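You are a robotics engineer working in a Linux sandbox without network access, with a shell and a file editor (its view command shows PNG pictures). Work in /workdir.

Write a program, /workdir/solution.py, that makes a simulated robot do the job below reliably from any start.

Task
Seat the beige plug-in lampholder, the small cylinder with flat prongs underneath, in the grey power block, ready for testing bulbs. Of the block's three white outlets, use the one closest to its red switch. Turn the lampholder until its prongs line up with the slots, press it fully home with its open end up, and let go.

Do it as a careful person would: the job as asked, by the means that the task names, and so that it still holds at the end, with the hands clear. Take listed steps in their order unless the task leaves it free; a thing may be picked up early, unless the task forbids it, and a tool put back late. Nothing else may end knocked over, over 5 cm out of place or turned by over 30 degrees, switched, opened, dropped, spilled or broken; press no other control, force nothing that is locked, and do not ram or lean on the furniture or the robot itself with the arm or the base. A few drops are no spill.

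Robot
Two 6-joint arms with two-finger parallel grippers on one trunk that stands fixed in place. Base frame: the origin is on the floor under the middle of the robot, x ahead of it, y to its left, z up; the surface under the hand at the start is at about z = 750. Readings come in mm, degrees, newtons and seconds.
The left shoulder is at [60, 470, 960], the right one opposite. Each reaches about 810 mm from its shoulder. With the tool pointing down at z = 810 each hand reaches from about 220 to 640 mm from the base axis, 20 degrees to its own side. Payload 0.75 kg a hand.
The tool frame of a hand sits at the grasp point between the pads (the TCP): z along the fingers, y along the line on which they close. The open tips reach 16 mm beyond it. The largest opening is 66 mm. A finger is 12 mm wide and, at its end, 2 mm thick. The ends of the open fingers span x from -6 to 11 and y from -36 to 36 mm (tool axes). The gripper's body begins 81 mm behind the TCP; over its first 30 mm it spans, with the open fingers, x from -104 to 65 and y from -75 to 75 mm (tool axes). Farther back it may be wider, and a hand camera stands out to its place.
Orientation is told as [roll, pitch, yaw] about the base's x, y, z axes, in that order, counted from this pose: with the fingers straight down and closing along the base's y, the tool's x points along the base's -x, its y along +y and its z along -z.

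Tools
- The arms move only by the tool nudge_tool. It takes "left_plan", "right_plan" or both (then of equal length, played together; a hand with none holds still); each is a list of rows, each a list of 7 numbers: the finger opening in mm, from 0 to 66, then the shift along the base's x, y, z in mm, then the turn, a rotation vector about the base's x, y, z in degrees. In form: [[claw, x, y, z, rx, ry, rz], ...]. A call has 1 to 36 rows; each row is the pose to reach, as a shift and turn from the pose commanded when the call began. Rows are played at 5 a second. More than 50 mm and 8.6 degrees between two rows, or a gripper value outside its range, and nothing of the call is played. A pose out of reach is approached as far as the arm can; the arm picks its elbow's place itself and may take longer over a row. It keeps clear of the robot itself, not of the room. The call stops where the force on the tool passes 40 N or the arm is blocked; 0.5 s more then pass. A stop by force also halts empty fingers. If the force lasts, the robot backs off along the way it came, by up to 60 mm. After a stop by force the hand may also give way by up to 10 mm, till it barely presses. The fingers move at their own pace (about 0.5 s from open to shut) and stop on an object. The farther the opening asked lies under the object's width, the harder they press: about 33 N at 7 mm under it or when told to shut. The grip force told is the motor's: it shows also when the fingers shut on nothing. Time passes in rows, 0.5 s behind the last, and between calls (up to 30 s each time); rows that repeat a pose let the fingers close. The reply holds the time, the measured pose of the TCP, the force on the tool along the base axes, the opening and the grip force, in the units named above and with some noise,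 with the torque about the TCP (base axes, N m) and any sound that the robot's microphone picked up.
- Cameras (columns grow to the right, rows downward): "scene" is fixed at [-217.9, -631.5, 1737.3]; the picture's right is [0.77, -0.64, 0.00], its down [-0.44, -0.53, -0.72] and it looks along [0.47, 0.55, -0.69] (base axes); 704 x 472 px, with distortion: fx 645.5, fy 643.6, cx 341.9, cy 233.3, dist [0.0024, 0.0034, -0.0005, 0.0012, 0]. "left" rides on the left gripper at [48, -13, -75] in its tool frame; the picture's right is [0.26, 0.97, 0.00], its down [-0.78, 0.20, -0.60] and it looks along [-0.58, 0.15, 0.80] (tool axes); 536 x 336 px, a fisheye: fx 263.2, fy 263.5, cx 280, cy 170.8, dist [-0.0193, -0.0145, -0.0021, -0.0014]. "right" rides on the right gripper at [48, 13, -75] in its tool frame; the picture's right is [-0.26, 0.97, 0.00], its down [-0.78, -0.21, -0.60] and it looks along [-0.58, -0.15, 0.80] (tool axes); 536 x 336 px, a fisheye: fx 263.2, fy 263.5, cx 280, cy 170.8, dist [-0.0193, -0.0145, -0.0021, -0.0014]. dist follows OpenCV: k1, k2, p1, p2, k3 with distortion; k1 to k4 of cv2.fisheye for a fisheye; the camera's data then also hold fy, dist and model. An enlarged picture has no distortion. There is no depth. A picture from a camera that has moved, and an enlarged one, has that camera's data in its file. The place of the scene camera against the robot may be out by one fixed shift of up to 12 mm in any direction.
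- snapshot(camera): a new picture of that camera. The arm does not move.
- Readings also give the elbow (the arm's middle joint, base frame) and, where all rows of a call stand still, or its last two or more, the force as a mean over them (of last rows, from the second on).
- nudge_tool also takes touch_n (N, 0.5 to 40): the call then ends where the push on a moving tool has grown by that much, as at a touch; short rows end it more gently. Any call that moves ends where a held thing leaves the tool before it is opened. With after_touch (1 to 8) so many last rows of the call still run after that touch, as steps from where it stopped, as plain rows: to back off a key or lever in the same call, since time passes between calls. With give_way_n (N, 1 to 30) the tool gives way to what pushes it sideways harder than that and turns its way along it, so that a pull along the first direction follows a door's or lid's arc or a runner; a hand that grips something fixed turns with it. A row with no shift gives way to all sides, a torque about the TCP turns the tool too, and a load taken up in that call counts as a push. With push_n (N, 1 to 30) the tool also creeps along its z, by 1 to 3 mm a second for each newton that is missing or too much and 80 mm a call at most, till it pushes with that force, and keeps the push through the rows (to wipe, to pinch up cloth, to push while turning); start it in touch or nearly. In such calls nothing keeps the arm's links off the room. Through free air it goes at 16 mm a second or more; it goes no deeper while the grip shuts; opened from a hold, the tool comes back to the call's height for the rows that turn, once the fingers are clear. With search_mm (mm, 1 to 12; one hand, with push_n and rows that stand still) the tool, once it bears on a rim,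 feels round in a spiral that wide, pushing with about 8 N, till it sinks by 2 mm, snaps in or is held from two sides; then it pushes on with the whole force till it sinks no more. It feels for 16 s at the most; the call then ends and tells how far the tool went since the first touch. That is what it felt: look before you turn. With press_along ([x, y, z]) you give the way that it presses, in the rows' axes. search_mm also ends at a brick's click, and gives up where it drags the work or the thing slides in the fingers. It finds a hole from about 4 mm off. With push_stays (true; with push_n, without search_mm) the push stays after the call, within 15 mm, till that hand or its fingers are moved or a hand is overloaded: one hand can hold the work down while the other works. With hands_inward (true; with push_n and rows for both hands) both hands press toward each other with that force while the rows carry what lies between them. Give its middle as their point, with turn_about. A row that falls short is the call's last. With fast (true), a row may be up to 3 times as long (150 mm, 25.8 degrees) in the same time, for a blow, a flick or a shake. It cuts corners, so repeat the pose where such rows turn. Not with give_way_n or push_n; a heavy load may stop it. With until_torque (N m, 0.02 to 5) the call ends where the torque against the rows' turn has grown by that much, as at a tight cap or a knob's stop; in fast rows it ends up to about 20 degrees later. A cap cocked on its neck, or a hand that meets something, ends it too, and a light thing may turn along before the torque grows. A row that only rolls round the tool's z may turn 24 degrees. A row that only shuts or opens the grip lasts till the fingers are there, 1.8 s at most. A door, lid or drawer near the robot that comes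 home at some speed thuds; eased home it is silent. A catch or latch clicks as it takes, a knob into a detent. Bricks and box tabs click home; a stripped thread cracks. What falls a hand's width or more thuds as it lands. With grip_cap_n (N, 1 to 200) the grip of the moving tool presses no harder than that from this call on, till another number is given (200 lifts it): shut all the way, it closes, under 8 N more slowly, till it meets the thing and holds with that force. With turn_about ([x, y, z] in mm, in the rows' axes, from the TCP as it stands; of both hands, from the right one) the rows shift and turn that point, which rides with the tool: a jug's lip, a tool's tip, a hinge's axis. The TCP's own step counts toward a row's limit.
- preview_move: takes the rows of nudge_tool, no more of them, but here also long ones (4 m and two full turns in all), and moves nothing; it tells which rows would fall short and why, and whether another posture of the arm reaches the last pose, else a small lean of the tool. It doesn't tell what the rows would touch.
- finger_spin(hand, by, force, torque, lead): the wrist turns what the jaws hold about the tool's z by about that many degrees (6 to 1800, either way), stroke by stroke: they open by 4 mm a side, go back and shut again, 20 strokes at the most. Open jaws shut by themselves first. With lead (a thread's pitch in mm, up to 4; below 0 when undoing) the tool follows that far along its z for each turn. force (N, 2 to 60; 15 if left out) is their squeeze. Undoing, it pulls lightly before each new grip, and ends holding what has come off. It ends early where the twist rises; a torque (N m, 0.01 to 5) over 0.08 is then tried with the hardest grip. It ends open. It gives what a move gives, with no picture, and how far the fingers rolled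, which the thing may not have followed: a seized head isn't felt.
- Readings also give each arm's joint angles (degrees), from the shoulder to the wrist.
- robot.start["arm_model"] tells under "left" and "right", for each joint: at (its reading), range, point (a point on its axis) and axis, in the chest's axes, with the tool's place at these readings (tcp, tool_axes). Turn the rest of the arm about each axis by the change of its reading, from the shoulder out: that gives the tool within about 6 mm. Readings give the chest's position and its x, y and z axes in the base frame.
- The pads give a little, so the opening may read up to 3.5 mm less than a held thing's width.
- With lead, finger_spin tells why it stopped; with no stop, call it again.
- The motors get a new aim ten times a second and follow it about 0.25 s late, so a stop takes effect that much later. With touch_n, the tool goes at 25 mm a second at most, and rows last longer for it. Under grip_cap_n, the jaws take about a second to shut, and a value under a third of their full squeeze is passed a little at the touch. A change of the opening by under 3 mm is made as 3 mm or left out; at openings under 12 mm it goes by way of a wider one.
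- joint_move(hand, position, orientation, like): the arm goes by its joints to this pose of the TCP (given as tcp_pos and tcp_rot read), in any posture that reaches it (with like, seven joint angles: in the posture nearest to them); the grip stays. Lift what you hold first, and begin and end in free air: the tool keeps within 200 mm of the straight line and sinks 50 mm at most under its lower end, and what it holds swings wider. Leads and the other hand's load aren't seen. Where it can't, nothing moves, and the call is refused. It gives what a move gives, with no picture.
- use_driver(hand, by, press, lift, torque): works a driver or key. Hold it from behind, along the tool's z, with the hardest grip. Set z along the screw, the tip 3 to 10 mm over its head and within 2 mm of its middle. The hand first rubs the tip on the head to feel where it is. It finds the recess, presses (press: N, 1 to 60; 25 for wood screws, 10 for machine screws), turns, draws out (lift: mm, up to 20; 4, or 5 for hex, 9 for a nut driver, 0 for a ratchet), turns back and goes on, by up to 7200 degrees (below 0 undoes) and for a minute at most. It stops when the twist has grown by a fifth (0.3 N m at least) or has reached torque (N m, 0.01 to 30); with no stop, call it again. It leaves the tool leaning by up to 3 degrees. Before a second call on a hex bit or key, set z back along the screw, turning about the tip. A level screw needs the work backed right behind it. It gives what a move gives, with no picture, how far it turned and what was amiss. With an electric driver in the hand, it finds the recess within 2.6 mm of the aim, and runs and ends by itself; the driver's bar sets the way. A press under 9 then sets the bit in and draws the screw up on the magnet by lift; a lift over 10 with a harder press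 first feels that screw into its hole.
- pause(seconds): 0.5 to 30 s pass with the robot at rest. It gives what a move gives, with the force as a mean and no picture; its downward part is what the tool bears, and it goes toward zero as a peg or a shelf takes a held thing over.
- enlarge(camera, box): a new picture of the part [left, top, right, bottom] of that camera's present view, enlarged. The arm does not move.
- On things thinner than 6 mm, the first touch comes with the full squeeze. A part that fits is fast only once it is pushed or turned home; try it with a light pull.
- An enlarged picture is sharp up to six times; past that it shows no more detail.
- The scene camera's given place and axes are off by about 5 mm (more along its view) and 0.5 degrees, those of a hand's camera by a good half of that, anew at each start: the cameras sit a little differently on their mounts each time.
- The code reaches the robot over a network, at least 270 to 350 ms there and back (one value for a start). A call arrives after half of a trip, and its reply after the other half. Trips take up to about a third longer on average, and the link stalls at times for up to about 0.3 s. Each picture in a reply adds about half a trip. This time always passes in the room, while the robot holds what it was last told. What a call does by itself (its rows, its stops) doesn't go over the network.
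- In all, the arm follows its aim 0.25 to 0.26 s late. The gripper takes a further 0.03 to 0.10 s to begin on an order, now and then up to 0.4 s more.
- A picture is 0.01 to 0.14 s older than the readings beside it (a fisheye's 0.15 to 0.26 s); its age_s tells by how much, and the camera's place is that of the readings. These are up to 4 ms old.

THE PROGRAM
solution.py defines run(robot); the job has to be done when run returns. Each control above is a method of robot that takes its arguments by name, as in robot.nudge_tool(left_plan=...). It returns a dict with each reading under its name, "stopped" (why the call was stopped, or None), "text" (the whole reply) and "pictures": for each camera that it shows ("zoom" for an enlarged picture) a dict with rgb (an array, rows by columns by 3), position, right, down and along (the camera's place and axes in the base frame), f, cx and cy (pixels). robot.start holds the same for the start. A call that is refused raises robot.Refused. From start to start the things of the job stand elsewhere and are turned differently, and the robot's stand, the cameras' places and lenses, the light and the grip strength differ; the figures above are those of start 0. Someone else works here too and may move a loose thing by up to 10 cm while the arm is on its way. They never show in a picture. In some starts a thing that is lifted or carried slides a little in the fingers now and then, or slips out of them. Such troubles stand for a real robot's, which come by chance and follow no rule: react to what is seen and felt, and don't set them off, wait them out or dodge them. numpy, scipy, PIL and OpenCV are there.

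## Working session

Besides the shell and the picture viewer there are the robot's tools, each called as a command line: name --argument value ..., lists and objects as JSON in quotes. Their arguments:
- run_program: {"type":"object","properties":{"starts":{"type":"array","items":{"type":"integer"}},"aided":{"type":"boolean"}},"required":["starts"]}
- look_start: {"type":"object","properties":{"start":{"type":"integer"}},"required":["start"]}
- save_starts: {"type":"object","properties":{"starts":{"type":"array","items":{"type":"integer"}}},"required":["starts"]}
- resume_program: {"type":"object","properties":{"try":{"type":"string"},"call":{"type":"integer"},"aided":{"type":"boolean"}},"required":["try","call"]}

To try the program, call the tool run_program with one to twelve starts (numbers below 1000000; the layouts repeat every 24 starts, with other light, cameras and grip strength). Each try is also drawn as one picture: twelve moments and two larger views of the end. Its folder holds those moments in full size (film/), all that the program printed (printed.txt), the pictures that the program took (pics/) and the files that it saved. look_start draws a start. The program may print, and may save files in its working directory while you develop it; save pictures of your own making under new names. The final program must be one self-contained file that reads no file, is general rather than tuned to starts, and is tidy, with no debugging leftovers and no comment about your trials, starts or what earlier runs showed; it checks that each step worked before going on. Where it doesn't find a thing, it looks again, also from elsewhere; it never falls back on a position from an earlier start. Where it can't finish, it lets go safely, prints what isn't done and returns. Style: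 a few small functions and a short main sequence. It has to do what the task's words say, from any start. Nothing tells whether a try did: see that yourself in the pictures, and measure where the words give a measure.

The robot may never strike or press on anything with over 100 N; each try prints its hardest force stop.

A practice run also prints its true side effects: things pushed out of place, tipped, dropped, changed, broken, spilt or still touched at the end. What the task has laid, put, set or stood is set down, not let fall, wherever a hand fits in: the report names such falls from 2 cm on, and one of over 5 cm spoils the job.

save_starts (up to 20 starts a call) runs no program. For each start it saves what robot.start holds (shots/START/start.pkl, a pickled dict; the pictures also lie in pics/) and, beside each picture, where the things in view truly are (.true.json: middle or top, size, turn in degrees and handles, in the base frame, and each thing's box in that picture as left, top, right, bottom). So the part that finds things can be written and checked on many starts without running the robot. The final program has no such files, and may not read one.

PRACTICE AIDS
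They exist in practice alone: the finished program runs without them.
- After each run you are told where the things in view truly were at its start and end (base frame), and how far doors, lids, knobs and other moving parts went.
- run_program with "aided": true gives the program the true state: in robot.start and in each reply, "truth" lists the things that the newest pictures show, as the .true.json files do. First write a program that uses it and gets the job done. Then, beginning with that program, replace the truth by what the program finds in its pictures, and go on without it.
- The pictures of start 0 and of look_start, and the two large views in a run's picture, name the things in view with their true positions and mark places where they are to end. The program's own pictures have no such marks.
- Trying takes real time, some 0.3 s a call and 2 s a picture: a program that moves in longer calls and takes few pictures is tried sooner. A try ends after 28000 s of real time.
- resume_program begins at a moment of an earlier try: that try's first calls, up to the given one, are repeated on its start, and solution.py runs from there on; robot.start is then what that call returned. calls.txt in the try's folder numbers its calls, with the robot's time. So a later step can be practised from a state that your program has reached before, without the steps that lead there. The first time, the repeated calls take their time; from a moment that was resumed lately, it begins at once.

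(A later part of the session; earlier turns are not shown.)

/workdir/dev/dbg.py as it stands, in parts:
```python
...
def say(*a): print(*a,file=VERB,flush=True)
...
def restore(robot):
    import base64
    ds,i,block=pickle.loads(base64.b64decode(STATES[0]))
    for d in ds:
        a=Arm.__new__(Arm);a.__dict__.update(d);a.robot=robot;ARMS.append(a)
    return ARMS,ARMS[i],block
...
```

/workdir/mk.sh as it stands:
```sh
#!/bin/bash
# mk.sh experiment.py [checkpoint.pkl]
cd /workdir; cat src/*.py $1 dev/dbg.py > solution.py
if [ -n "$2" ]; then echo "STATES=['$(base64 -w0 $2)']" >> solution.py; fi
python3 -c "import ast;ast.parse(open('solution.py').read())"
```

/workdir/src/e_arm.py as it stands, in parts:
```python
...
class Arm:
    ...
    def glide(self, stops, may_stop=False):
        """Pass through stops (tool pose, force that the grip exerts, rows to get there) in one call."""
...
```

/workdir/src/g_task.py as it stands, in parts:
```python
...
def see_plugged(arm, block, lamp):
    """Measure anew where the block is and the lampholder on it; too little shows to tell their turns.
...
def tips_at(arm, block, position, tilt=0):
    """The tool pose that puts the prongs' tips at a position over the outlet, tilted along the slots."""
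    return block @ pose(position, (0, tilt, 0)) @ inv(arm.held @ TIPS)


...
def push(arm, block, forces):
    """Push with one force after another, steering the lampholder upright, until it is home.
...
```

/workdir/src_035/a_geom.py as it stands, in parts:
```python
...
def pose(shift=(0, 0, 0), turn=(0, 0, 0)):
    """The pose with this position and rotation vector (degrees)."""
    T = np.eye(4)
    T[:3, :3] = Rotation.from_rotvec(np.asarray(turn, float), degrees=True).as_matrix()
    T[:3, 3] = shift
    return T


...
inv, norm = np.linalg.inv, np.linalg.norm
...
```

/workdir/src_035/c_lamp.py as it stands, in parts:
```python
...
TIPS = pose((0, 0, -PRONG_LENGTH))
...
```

```bash
cd /workdir && grep CHECKPOINT runs/038_start20/verbose.txt runs/038_start28/verbose.txt runs/037_start15/verbose.txt runs/038_start21/verbose.txt; cat > dev/e_wig.py <<'EOF'


def rock(arm, block, force, sideways, w=6, d=2.0):
    goal = tips_at(arm, block, (0, 0, (inv(block) @ arm.pose @ arm.held @ TIPS)[2, 3] - 2))
    ahead = goal[:3, 2] * (1, 1, 0) / norm(goal[:2, 2])
    f = block[:3, :3] @ np.r_[sideways, -force]
    arm.glide([(pose(d * s * ahead) @ goal, f + w * s * ahead, 5) for s in (1, -1, 1, -1, 0)], may_stop=True)


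def run(robot):
    arms, arm, block = restore(robot)
    block, gap = push(arm, block, (3, 6, 9, 12))
    sideways = np.zeros(2)
    for force in (15, 18, 20, 22, 24, 26, 28):
        rock(arm, block, force, sideways)
        say('force', force)
        block, lamp, gap = see_plugged(arm, block, arm.pose @ arm.held)
        if 'snap' in arm.heard: break
EOF
./mk.sh dev/e_wig.py runs/038_start20/slid.pkl
```

```text
runs/038_start20/verbose.txt:CHECKPOINT slid 44
runs/038_start28/verbose.txt:CHECKPOINT slid 57
runs/037_start15/verbose.txt:CHECKPOINT slid 42
runs/038_start21/verbose.txt:CHECKPOINT slid 68
```

```bash
cd /workdir && wc -l src/*.py && cat src/a_geom.py src/b_vision.py src/c_lamp.py
```

```text
   82 src/a_geom.py
  109 src/b_vision.py
   81 src/c_lamp.py
   99 src/d_block.py
  184 src/e_arm.py
   85 src/f_plan.py
  360 src/g_task.py
 1000 total
"""Seat the plug-in lampholder in the outlet next to the power block's red switch.

The hand takes the lampholder from the side with leaning fingers, so that its own
camera sees prongs and slots in one picture.  The arm's readings are a few degrees
out, so every fine move is measured in that camera.  Poses are 4 x 4 matrices (mm).
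"""
import contextlib
import itertools

import cv2
import numpy as np
from scipy.spatial.transform import Rotation

TABLE_Z = 750.0
# Lampholder: origin in the middle of its underside, z to the open end, prongs apart along y.
RADIUS, HEIGHT, PRONG_LENGTH, PRONG_GAP = 17.5, 40.0, 16.5, 6.35
# Block: origin on the face of the outlet to be used, z up, y away from the switch.
FACE_Z = TABLE_Z + 40.0
OUTLETS_Y = (0.0, 50.0, 100.0)
SWITCH, RESET = np.array([0.0, -97.0, 8.0]), np.array([-10.0, -39.0, 4.0])


# ---------------------------------------------------------------- geometry

def pose(shift=(0, 0, 0), turn=(0, 0, 0)):
    """The pose with this position and rotation vector (degrees)."""
    T = np.eye(4)
    T[:3, :3] = Rotation.from_rotvec(np.asarray(turn, float), degrees=True).as_matrix()
    T[:3, 3] = shift
    return T


def place(T, points):
    return np.asarray(points, float) @ T[:3, :3].T + T[:3, 3]


def difference(a, b):
    """Shift and rotation vector, in base axes, that lead from pose a to pose b."""
    turn = Rotation.from_matrix(b[:3, :3] @ a[:3, :3].T).as_rotvec(degrees=True)
    return np.r_[b[:3, 3] - a[:3, 3], turn]


def moved(T, step):
    """Pose T after a shift and a turn about its own origin, both in base axes."""
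    return pose(T[:3, 3] + step[:3], step[3:]) @ pose(-T[:3, 3]) @ T


DOWN = pose(turn=(0, 180, 0))
inv, norm = np.linalg.inv, np.linalg.norm


def leaning(position, azimuth, lean):
    """Tool pose whose fingers point down and, by lean degrees, toward the azimuth."""
    return pose(position, (0, 0, azimuth)) @ pose(turn=(0, -lean, 0)) @ DOWN


def ring(radius, z=0.0, count=48):
    a = np.linspace(0, 2 * np.pi, count, endpoint=False)
    return np.c_[radius * np.cos(a), radius * np.sin(a), np.full(count, z)]


def corners(low, high):
    return np.array(list(itertools.product(*zip(low, high))), float)


def rounded_square(half_x, half_y, radius):
    arc = ring(radius, count=16) @ pose(turn=(0, 0, 11.25))[:3, :3].T
    return arc + np.sign(arc) * (half_x - radius, half_y - radius, 0)


def project(pic, points):
    """Pixels of base-frame points in a picture."""
    x, y, z = np.moveaxis((points - np.asarray(pic["position"]))
                          @ np.array([pic["right"], pic["down"], pic["along"]]).T, -1, 0)
    if pic.get("model") == "fisheye":
        r = np.hypot(x, y) + 1e-9
        angle = np.minimum(np.arctan2(r, z), 1.4)
        scale = angle * np.polyval([*pic["dist"][::-1], 1], angle ** 2) / r
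    else:
        scale = 1 / np.maximum(z, 1e-3)
    return np.stack([pic["cx"] + pic["f"] * x * scale,
                     pic["cy"] + pic.get("fy", pic["f"]) * y * scale], -1)


# ---------------------------------------------------------------- pictures

BODY = np.vstack([ring(RADIUS - 0.5), ring(RADIUS, 0.5), ring(RADIUS, HEIGHT - 1), ring(RADIUS - 1, HEIGHT)])
PRONGS = [corners((-3.1, y - 0.6, -PRONG_LENGTH), (3.1, y + 0.6, 0)) for y in (-PRONG_GAP, PRONG_GAP)]
MOUTH = ring(14, HEIGHT)
PLATE = rounded_square(18, 18, 6)
HOLES = [ring(2.5, count=12) + (-11.5, 0, 0)] + [
    rounded_square(3.95, 1.2, 0.1) + (0, y, 0) for y in (-PRONG_GAP, PRONG_GAP)]
YELLOW_BUTTON, BLACK_BUTTON = (corners((x - 4.9, -45.9, -0.7), (x + 4.9, -32.1, 4.8)) for x in (-10, 10))
ROCKER = place(pose((0, -97, 2), (-12, 0, 0)), corners((-9.3, -14.8, -4), (9.3, 14.8, 5.5))).clip((-99, -199, -0.7))


def colour_cast(pic):
    """Gains that make the mostly grey room look grey in this camera."""
    rgb = pic["rgb"].reshape(-1, 3).astype(np.float32)
    rgb = rgb[(rgb.min(1) > 20) & (rgb.max(1) < 245)]
    return np.median(rgb[:, 1:2] / rgb, 0)


def balanced(pic, cast, blur):
    rgb = pic["rgb"].astype(np.float32)
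    rgb = np.where(rgb.min(2, keepdims=True) > 245, rgb, rgb * cast)
    return cv2.GaussianBlur(rgb, (0, 0), blur)


def tints(rgb):
    """Redness and yellowness of each pixel, whatever its brightness."""
    log = np.log(rgb + 8)
    return log[..., 0] - log[..., 1], log[..., 1] - log[..., 2]


def ramp(value, low, high):
    return np.clip((value - low) / (high - low), 0, 1)


def beige(rgb):
    """How beige each pixel is.  Glare next to beige counts too; the yellows of brass and plastic do not."""
    red, yellow = tints(rgb)
    tint = ramp(yellow, 0.04, 0.10) * ramp(yellow, 0.6, 0.4) * ramp(red - yellow, 0.15, 0.05)
    return np.maximum(tint, ramp(rgb.max(2), 230, 245) * ramp(cv2.blur(tint, (41, 41)), 0.1, 0.25))


def sample(image, pixels):
    """Values at these pixels; NaN outside the picture."""
    return cv2.remap(image, pixels.astype(np.float32), None, cv2.INTER_LINEAR,
                     borderMode=cv2.BORDER_CONSTANT, borderValue=(np.nan,) * 3)


def hull(pic, T, points):
    """The points of a convex shape at pose T that form its outline in the picture."""
    pixels = project(pic, place(T, points)).astype(np.float32)
    return points[cv2.convexHull(pixels, clockwise=True, returnPoints=False)[:, 0]]


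def cover(pic, T, *shapes, grow=0):
    """Mask of the pixels that convex shapes at pose T cover."""
    mask = np.zeros(pic["rgb"].shape[:2], np.uint8)
    for points in shapes:
        pixels = project(pic, place(T, hull(pic, T, points))).clip(-1e4, 1e4)
        cv2.fillConvexPoly(mask, np.round(pixels * 8).astype(np.int32), 1, shift=3)
    return cv2.dilate(mask, None, iterations=grow) > 0


def along(polygon, spacing=1.0):
    """Evenly spaced points on a closed polygon, and its direction at each."""
    closed = np.vstack([polygon, polygon[:1]])
    length = np.r_[0, np.cumsum(norm(np.diff(closed, axis=0), axis=1))]
    marks = np.arange(spacing / 2, length[-1], spacing)
    points, ahead = (np.stack([np.interp(marks + d, length, c) for c in closed.T], 1) for d in (0, 0.05))
    return points, ahead - points


def fit_edges(pic, image, outline, start, reaches, leeway):
    """Move a pose until its outline lies on edges: of colour, or where a grey image falls outward.

    outline(T) gives points and directions in the thing's own frame, reaches how far (pixels)
    edges are sought in each round, leeway how far (mm, degrees) the pose may be from start.
    Returns the pose and how many outline points lie on an edge, of how many in view.
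    """
    T, stiffness = start, np.diag(1 / np.square(np.asarray(leeway, float)))
    for reach in reaches:
        points, directions = outline(T)
        pixels = project(pic, place(T, points))
        tangent = project(pic, place(T, points + directions)) - pixels
        normal = tangent[:, ::-1] * (-1, 1) / (norm(tangent, axis=1, keepdims=True) + 1e-9)
        offsets = np.linspace(-reach, reach, 41)
        profile = sample(image, pixels[:, None] + normal[:, None] * offsets[:, None])
        fall = np.nan_to_num(profile[:, :-4] - profile[:, 4:])
        if image.ndim == 3:
            fall, profile = norm(fall, axis=2), profile[..., 0]
        best = (fall * (1 - 0.5 * (offsets[2:-2] / reach) ** 2)).argmax(1)
        visible = np.isfinite(profile[:, 16:25]).all(1)
        if visible.sum() < 20:
            return start, 0, 0
        strength = fall[np.arange(len(best)), best] * visible
        trust = ramp(strength / (np.percentile(strength[visible], 75) + 1e-6), 0.1, 0.3)
        gap = offsets[2:-2][best]
        slopes = np.stack([((project(pic, place(moved(T, step), points)) - pixels) * normal).sum(1) * 10
                           for step in 0.1 * np.eye(6)], 1)
        step, spread = np.zeros(6), reach / 2
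        for _ in range(5):
            weight = trust / (1 + ((gap - slopes @ step) / spread) ** 2) ** 2 / reach ** 2
            step = np.linalg.solve(slopes.T * weight @ slopes + stiffness,
                                   slopes.T * weight @ gap + stiffness @ difference(T, start))
            spread = max(0.7 * spread, 1.0)
        T = moved(T, step)
    return T, int((trust * (abs(gap - slopes @ step) < 1.5)).sum()), int(visible.sum())


# ---------------------------------------------------------------- seeing the lampholder

MIDDLE = (0, 0, HEIGHT / 2)
TIPS = pose((0, 0, -PRONG_LENGTH))
END_FOR_END = pose((0, 0, HEIGHT), (180, 0, 0))


def edge_colours(rgb):
    """Brightness and tints, scaled so that an edge in any of them counts alike."""
    red, yellow = tints(rgb)
    return np.dstack([np.log(rgb[..., 1] + 8), 2 * red, 4 * np.minimum(yellow, 0.25)])


def fit_body(pic, rgb, start, leeway, rough):
    """Fit the body's outline; returns its pose and how well (0 to 1) edges and colour suit it."""
    def outline(T):
        return along(hull(pic, T, BODY))
    colour = beige(rgb)
    size = pic["f"] * RADIUS / norm(place(start, MIDDLE) - pic["position"])
    if rough:
        reaches = size * np.array([0.7, 0.6, 0.5, 0.35, 0.25, 0.15])
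        start = fit_edges(pic, cv2.blur(colour, (7, 7)), outline, start, reaches, leeway)[0]
    T, found, visible = fit_edges(pic, edge_colours(rgb), outline, start, (10, 7, 5, 4, 4), leeway)
    inside = cover(pic, T, BODY)
    return T, found / (visible + 20) * colour[inside].sum() / (inside.sum() + 1)


def fit_prongs(pic, rgb, T):
    """Turn the pose about its axis to where the prongs cover brass; returns it and that area (mm²)."""
    warmth, on_body = sum(tints(rgb)), cover(pic, T, BODY, grow=2)
    beside = warmth[cover(pic, T, np.vstack([ring(11), ring(11, -PRONG_LENGTH)])) & ~on_body]
    ground, warmest = np.percentile(np.r_[beside, 0], (25, 90)).clip(0.02)      # brass in shadow is faint
    brass = np.where(on_body, ramp(warmth, 0.4, 0.8),
                     ramp(warmth, ground, ground + np.clip(warmest - ground, 0.12, 0.4))) - 0.5
    if place(inv(T), pic["position"])[2] > 0:
        brass[on_body] = 0
    turns = np.arange(0, 180, 2)
    scores = np.array([brass[cover(pic, T @ pose(turn=(0, 0, a)), *PRONGS)].sum() for a in turns])
    scores = sum(np.roll(scores, k) for k in (-1, 0, 1)) / 3
    pixel = norm(T[:3, 3] - pic["position"]) / pic["f"]
    return T @ pose(turn=(0, 0, turns[scores.argmax()])), 2 * scores.max() * pixel ** 2


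def fit_whole(pic, rgb, start):
    """Refine a pose on the outlines of body and prongs together."""
    def outline(T):
        parts = [along(hull(pic, T, BODY))]
        if place(inv(T), pic["position"])[2] > HEIGHT + 5:
            parts.append(along(MOUTH, 1.5))
        for prong, other in (PRONGS, PRONGS[::-1]):
            points, directions = along(hull(pic, T, prong), 0.3)
            free = sample(cover(pic, T, BODY, other, grow=3).astype(np.float32), project(pic, place(T, points))[None])[0] == 0
            parts.append((points[free], directions[free]))
        return map(np.vstack, zip(*parts))
    return fit_edges(pic, edge_colours(rgb), outline, start, (5, 4, 3, 3), (3, 3, 3, 4, 4, 4))[0]


def ray(pic, pixel):
    """Unit vector through a pixel of an enlarged picture."""
    d = ((pixel[0] - pic["cx"]) * np.asarray(pic["right"]) + (pixel[1] - pic["cy"]) * np.asarray(pic["down"])
         + pic["f"] * np.asarray(pic["along"]))
    return d / norm(d)


def see_resting(pic, cast, near, reach):
    """Pose of the lampholder standing or lying within reach (mm) of a point, and how well body and prongs fit."""
    rgb = balanced(pic, cast, 1.2)
    distance = norm(near - pic["position"])
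    possible = cover(pic, pose(near), np.vstack([ring(reach, -35), ring(reach, 35)]))
    blob = cv2.GaussianBlur(beige(rgb) * possible, (0, 0), 0.5 * pic["f"] * RADIUS / distance,
                            borderType=cv2.BORDER_CONSTANT)
    centre = pic["position"] + distance * ray(pic, cv2.minMaxLoc(blob)[3])
    turns = [(0, 0, 0)] + [90 * d for d in ring(1, count=12)[:6]]
    fits = [fit_body(pic, rgb, pose(centre, t) @ pose(np.negative(MIDDLE)), (60, 60, 60, 3, 3, 20), True)
            for t in turns]
    T, quality = max(((T, quality * (abs(T[2, 3] - near[2]) < 90)) for T, quality in fits), key=lambda fit: fit[1])
    ends = [T] if T[2, 2] > 0.7 else [T, T @ END_FOR_END]
    T, prongs = max((fit_prongs(pic, rgb, end) for end in ends), key=lambda fit: fit[1])
    return T, quality, prongs
```

```bash
cd /workdir && cat src/g_task.py
```

```text
# ---------------------------------------------------------------- looking around

SAFE_Z = TABLE_Z + 165
WORK_AREA = grid(340, 2, (400, 20))[:, 45:-45] + (0, 0, TABLE_Z + 25)
# Which arm looks from where: TCP x and y, azimuth and lean of the fingers.
LOOKOUTS = ((1, 330, -80, 15, -15), (0, 290, 80, 0, -30), (0, 290, 40, -30, -10),
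            (1, 290, -40, 45, -10), (1, 330, -120, 0, -30), (0, 330, 160, 0, -30))


def draw_back(arm):
    """Draw the open fingers away from what lies between them."""
    arm.reach(moved(arm.pose, np.r_[-35 * arm.pose[:3, 2] + (0, 0, 12), 0, 0, 0]), tries=1)


def back_off(arm):
    """Bring the hand up into free air."""
    if arm.pose[2, 3] < SAFE_Z - 30:
        if arm.held is None:
            draw_back(arm)
            arm.claw = OPEN
        arm.reach(raised(arm.pose, SAFE_Z - arm.pose[2, 3]), tries=1)


def park(arm):
    home = leaning((350, 330 * arm.side, 1030), -20 * arm.side, 0)
    if norm(difference(arm.pose, home)) > 25:
        back_off(arm)
        arm.travel(home)


def swing(arms, arm, goal):
    """Bring one hand through free air to above a pose, with the other one out of its way."""
    back_off(arm)
    park(arms[arm is arms[0]])
    arm.travel(raised(goal, max(SAFE_Z - goal[2, 3], 0)))


def lookouts(arms):
    """Yield an arm and its picture from one high viewpoint after another."""
    for index, x, y, azimuth, lean in LOOKOUTS:
        swing(arms, arms[index], leaning((x, y, 1010), azimuth, lean))
        yield arms[index], arms[index].snapshot()


def level(T, height):
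    """A pose as it must truly be if it rests on something level: axis upright or flat."""
    axis = T[:3, 2] * ((0, 0, 1) if T[2, 2] > 0.7 else (1, 1, 0))
    turn = Rotation.align_vectors([axis], [T[:3, 2]])[0].as_rotvec(degrees=True)
    return moved(T, np.r_[0, 0, height - T[2, 3], turn])


def resting(lamp, block):
    """The lampholder's pose as it must truly be on the table or on the block."""
    over_block = box_distance(place(inv(block) @ lamp, [MIDDLE]) * (1, 1, 0), BLOCK[0]) <= 0
    return level(lamp, (FACE_Z if over_block else TABLE_Z) + (PRONG_LENGTH if lamp[2, 2] > 0.7 else RADIUS))


def find_block(arms):
    frames = [pose((480, 0, FACE_Z), (0, 0, turn)) for turn in range(0, 360, 6)]
    for arm, pic in lookouts(arms):
        block = see_block(pic, balanced(pic, arm.cast, 0.8), frames, 200)
        if block is not None:
            return level(block, FACE_Z)
    raise Setback("the power block is nowhere to be seen")


def beige_spots(pic, cast):
    """Places over the table that show a lampholder's worth of beige, the likeliest first."""
    score = cv2.blur(np.nan_to_num(sample(beige(balanced(pic, cast, 1)), project(pic, WORK_AREA))), (15, 15))
    for _ in range(3):
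        _, best, _, (column, row) = cv2.minMaxLoc(score)
        if best > 0.4:
            yield WORK_AREA[row, column]
        cv2.circle(score, (column, row), 30, 0, -1)


def find_lampholder(arms):
    """The lampholder's pose, and whether its prongs showed."""
    for arm, pic in lookouts(arms):
        for spot in beige_spots(pic, arm.cast):
            lamp, quality, prongs = see_resting(arm.enlarge(spot, 55), arm.cast, spot, 55)
            if quality > 0.5:
                return lamp, lamp[2, 2] < 0.7 and prongs > 10
    raise Setback("the lampholder is nowhere to be seen")


# ---------------------------------------------------------------- taking the lampholder

def look_again(arm, lamp, reach):
    """The lampholder as it shows now within reach (mm) of its last pose."""
    middle = place(lamp, MIDDLE)
    seen, quality, _ = see_resting(arm.enlarge(middle, reach), arm.cast, middle, reach)
    if quality < 0.4:
        raise Setback("the lampholder is no longer where it was")
    return seen


def spin_between(a, b):
    """Turn (degrees, within +-90) about the axis of pose a that brings its prongs to those of pose b."""
    x, y, _ = a[:3, :3].T @ b[:3, 0]
    return (np.degrees(np.arctan2(y, x)) + 90) % 180 - 90


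def close_in(arm, lamp, way):
    """Follow a way toward the lampholder, looking at each stop.

    Returns the last sight of it, and that pose without any turn about its axis (None if it has moved)."""
    for tool in way:
        arm.reach(lamp @ tool)
        far = norm(tool[:2, 3]) > 70
        seen = look_again(arm, look_again(arm, lamp, 110) if far else lamp, 50)
        if seen[:3, 2] @ lamp[:3, 2] < 0.85 or not far and norm(seen[:3, 3] - lamp[:3, 3]) > 20:
            return seen, None
        turn = Rotation.align_vectors([seen[:3, 2]], [lamp[:3, 2]])[0].as_rotvec(degrees=True)
        lamp = moved(lamp, np.r_[seen[:3, 3] - lamp[:3, 3], turn])
    return seen, lamp


def see_near(arm, start):
    """A close picture, and in it the pose of the lampholder, which is known to within some mm."""
    pic = arm.enlarge(start[:3, 3], 45)
    rgb = balanced(pic, arm.cast, 1.2)
    lamp, quality = max((fit_body(pic, rgb, start, (8, 8, 8, 10, 10, 10), rough) for rough in (False, True)),
                        key=lambda fit: fit[1])
    if quality < 0.3 or arm.held is not None and arm.width < 25:
        raise Setback("the lampholder does not show where it should be")
    return pic, lamp


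def see_held(arm):
    """Measure anew how the lampholder sits in the hand; returns the picture."""
    pic, lamp = see_near(arm, arm.pose @ arm.held)
    rgb = balanced(pic, arm.cast, 1.2)
    lamp = lamp @ pose(turn=(0, 0, spin_between(lamp, fit_prongs(pic, rgb, lamp)[0])))
    arm.held = inv(arm.pose) @ fit_whole(pic, rgb, lamp)
    return pic


def take(arms, block):
    """Find and lift the lampholder; returns the arm that has it."""
    seen, prongs_seen = find_lampholder(arms)
    for attempt in range(5):
        lamp = resting(seen, block)
        arm, way = choose_grasp(arms, lamp, block, prongs_seen)
        swing(arms, arm, lamp @ way[0])
        seen, lamp = close_in(arm, lamp, way[:2])
        if lamp is not None and prongs_seen and (abs(spin_between(lamp, seen)) < 15 or attempt > 2):
            arm.claw = OPEN if lamp[2, 2] > 0.7 else AJAR
            seen, lamp = close_in(arm, lamp, way[2:])
            if lamp is not None:
                arm.reach(lamp @ way[-1], 2)
                arm.grip(SHUT, inv(arm.pose) @ seen)
                arm.reach(raised(arm.pose, 55), tries=1)
                see_held(arm)
                return arm
        prongs_seen = True
    raise Setback("the lampholder keeps eluding the hand")


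def lay_down(arms, arm, block):
    """Lay the lampholder on the table, to be taken anew."""
    tool = resting_place(arms, arm, block)
    swing(arms, arm, tool)
    arm.reach(raised(tool, 55))
    arm.reach(raised(tool, 25), tries=1)
    if not arm.play([raised(arm.command, -70)], may_stop=True, row_mm=4, touch_n=4):
        raise Setback("the table was not felt")
    arm.grip(AJAR)
    back_off(arm)


# ---------------------------------------------------------------- plugging in

def hidden(arm, pic, lamp, grow):
    """Mask of what the lampholder and the fingers hide."""
    return cover(pic, lamp, BODY, *PRONGS, grow=grow) | cover(pic, arm.pose, *FINGERS, grow=grow)


def around(arm, pic, lamp):
    """A picture with the lampholder and the fingers blanked out."""
    rgb = balanced(pic, arm.cast, 0.8)
    rgb[hidden(arm, pic, lamp, 4)] = np.nan
    return rgb


def see_both(arm, block):
    """Measure the hovering lampholder and the block in one close picture; returns the block's pose."""
    pic = see_held(arm)
    block = refit_block(pic, around(arm, pic, arm.pose @ arm.held), block)
    if block is None:
        raise Setback("the outlet does not show under the lampholder")
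    return block


def see_plugged(arm, block, lamp):
    """Measure anew where the block is and the lampholder on it; too little shows to tell their turns.

    Returns both poses and the gap (mm) between them."""
    pic, seen = see_near(arm, lamp)
    block = fit_block(pic, around(arm, pic, seen), block, (4, 4, 4, 0.1, 0.1, 0.1), (4, 3, 2, 1))[0]
    foot, eye = place(inv(block), [seen[:3, 3], pic["position"]])
    sight = foot - eye      # distance along the line of sight is the least certain: take it from the outlet
    gap = foot[2] - sight[2] * (foot[:2] @ sight[:2]) / (sight[:2] @ sight[:2])
    if gap < -3 or norm(foot[:2]) > 15:
        raise Setback("the lampholder is not on its outlet")
    lamp = pose(place(seen, GRIP) - place(lamp, GRIP)) @ lamp
    if arm.held is not None:
        arm.held = inv(arm.pose) @ lamp
    return block, lamp, gap


def viewpoints(arm, block):
    """Tool poses near the one for plugging in, those first that best show both the outlets and the switch."""
    pic, tool = arm.snapshot(), block @ inv(arm.held)
    rows, columns = np.indices(pic["rgb"].shape[:2])
    sharp = (np.hypot(rows - pic["cy"], columns - pic["cx"]) < 0.9 * pic["f"]) & (rows > 15)
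    free = (sharp & ~hidden(arm, pic, arm.pose @ arm.held, 15)).astype(np.float32)
    landmarks = [PLATE + (0, y, 0) for y in (*OUTLETS_Y, RESET[1], SWITCH[1])]

    def shown(view):
        points = place(arm.pose @ inv(view) @ block, landmarks)
        sizes = np.nansum(sample(free, project(pic, points)) / norm(points - pic["position"], axis=2), 1)
        return sizes[:3].sum() * sizes[3:].sum()
    views = [pose(shift) @ tool for shift in grid(120, 20).reshape(-1, 3) + (0, 0, 51)]
    return sorted((view for view in views if ease(arm, [view, tool], block) > 0), key=shown, reverse=True)


def carry_to_outlet(arms, arm, block):
    """Make sure of the outlet from the posture for plugging in; returns the block as seen from there."""
    for view in viewpoints(arm, block)[:9:3]:
        swing(arms, arm, view)
        arm.reach(view)
        see_held(arm)
        pic = arm.snapshot()
        tilts = itertools.product(range(-6, 7, 3), range(-6, 7, 3), (-6, 0, 6))
        frames = [pose(pic["position"], tilt) @ pose(np.negative(pic["position"])) @ block for tilt in tilts]
        seen = see_block(pic, around(arm, pic, arm.pose @ arm.held), frames, 50)
        if seen is not None:
            arm.reach(way_in(seen, arm.held)[0])
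            return see_both(arm, seen)
    raise Setback("the outlet is not where it was expected")


def tips_at(arm, block, position, tilt=0):
    """The tool pose that puts the prongs' tips at a position over the outlet, tilted along the slots."""
    return block @ pose(position, (0, tilt, 0)) @ inv(arm.held @ TIPS)


def slide_in(arm, block):
    """Slide the tilted prongs lightly across the slots, where their low corners catch, then along, where they drop in."""
    outward = np.r_[np.sign((block[:3, 3] - arm.shoulder) @ block[:3, :2]), 1]
    tilt = 6 * outward[0]
    for start, touch in ((-2, 0.8), (-3, 1.0), (-2, 1.3), (-1, 1.0), (-3, 1.6), (-2, 0.6)):
        for y, z in ((-8, 11), (-5, 4)):
            arm.reach(tips_at(arm, block, outward * (start, y, z), tilt), 1, 1)
            block = see_both(arm, block)
        stops = (((start, -3, 0), (0, 0, -1), 4), ((start, 3, 0), (0, 0.5, -1), 10),
                 ((3, 0, 0), (0.7, 0.25, -1), 10), ((0, 0, -3), (0, 0, -3.5), 4))
        arm.glide([(tips_at(arm, block, outward * position, tilt), block[:3, :3] @ (outward * force) * touch, rows)
                   for position, force, rows in stops])
        block, _, gap = see_plugged(arm, block, arm.pose @ arm.held)
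        if gap < PRONG_LENGTH - 1.8:
            return block
        arm.reach(raised(arm.pose, 15))
    raise Setback("the prongs do not find the slots")


def push(arm, block, forces):
    """Push with one force after another, steering the lampholder upright, until it is home.

    Returns the block as last seen and the gap left under the lampholder."""
    sideways, home = np.zeros(2), False
    for force in forces:
        goal = tips_at(arm, block, (0, 0, (inv(block) @ arm.pose @ arm.held @ TIPS)[2, 3] - 1.5))
        arm.glide([(goal, block[:3, :3] @ np.r_[sideways, -force], 4)], may_stop=True)
        block, lamp, gap = see_plugged(arm, block, arm.pose @ arm.held)
        sideways = np.clip(sideways - 0.8 * place(inv(block) @ lamp, GRIP)[:2] * min(force / 12, 1), -8, 8)
        if home:
            break
        home = "snap" in arm.heard
    return block, gap


def insert(arms, arm, block):
    """Get the prongs well into their slots; returns the block as that arm sees it."""
    block, gap = push(arm, slide_in(arm, carry_to_outlet(arms, arm, block)), (3, 6, 9, 12))
    if gap > PRONG_LENGTH - 7:
        raise Setback("the prongs do not sink into the slots")
    return block


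def let_go(arm):
    """Ease the push, open the fingers a little and draw them back."""
    arm.play([arm.relaxed()], may_stop=True)
    arm.grip(AJAR)
    draw_back(arm)


def press_home(arm, block):
    """Press the lampholder home, let go and look; take hold again while a gap shows under it."""
    held, gap = arm.held, PRONG_LENGTH / 2
    for _ in range(4):
        with setbacks_told(arm.robot):
            if arm.held is None:
                arm.reach(raised(block, gap) @ inv(held), 2)
                arm.grip(SHUT, inv(arm.pose) @ raised(block, gap))
            block, gap = push(arm, block, (16, 20, 23, 25, 27, 29, 31, 33, 33))
        with setbacks_told(arm.robot):
            let_go(arm)
            block, _, gap = see_plugged(arm, block, raised(block, gap))
            if gap < 1.5:
                return
    raise Setback("the lampholder is in its outlet, but was not seen to be fully home")


# ---------------------------------------------------------------- the job

def holder(arms):
    """The arm that still has the lampholder, if any; a hand that has lost it is opened."""
    for arm in arms:
        if arm.held is not None and arm.width < 25:
            arm.grip(OPEN)
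    return next((arm for arm in arms if arm.held is not None), None)


def fetch_and_insert(robot, arms):
    """Begin anew after each setback, with a fresh grasp if need be; returns the arm and the block as it sees it."""
    block, misses = None, 0
    for tries_left in reversed(range(12)):
        with setbacks_told(robot):
            arm = holder(arms)
            if arm is None and tries_left > 1:
                block, misses = find_block(arms), 0
                arm = take(arms, block)
            if arm is None:
                break
            room, turn = seating(arm, arm.held, block)
            arm.held = arm.held @ turn
            if room > 0 and misses < 2 and tries_left > 1:
                misses += 1
                return arm, insert(arms, arm, block)
            lay_down(arms, arm, block)
    raise Setback("the lampholder is not seated in the outlet")


def run(robot):
    arms = [Arm(robot, "left"), Arm(robot, "right")]
    try:
        arm, block = fetch_and_insert(robot, arms)
        press_home(arm, block)
        print("The lampholder is plugged in.")
    except Setback as trouble:
        print("Not done:", trouble)
    for arm in arms:
        with setbacks_told(robot):
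            if arm.held is not None:
                let_go(arm)
            back_off(arm)
```

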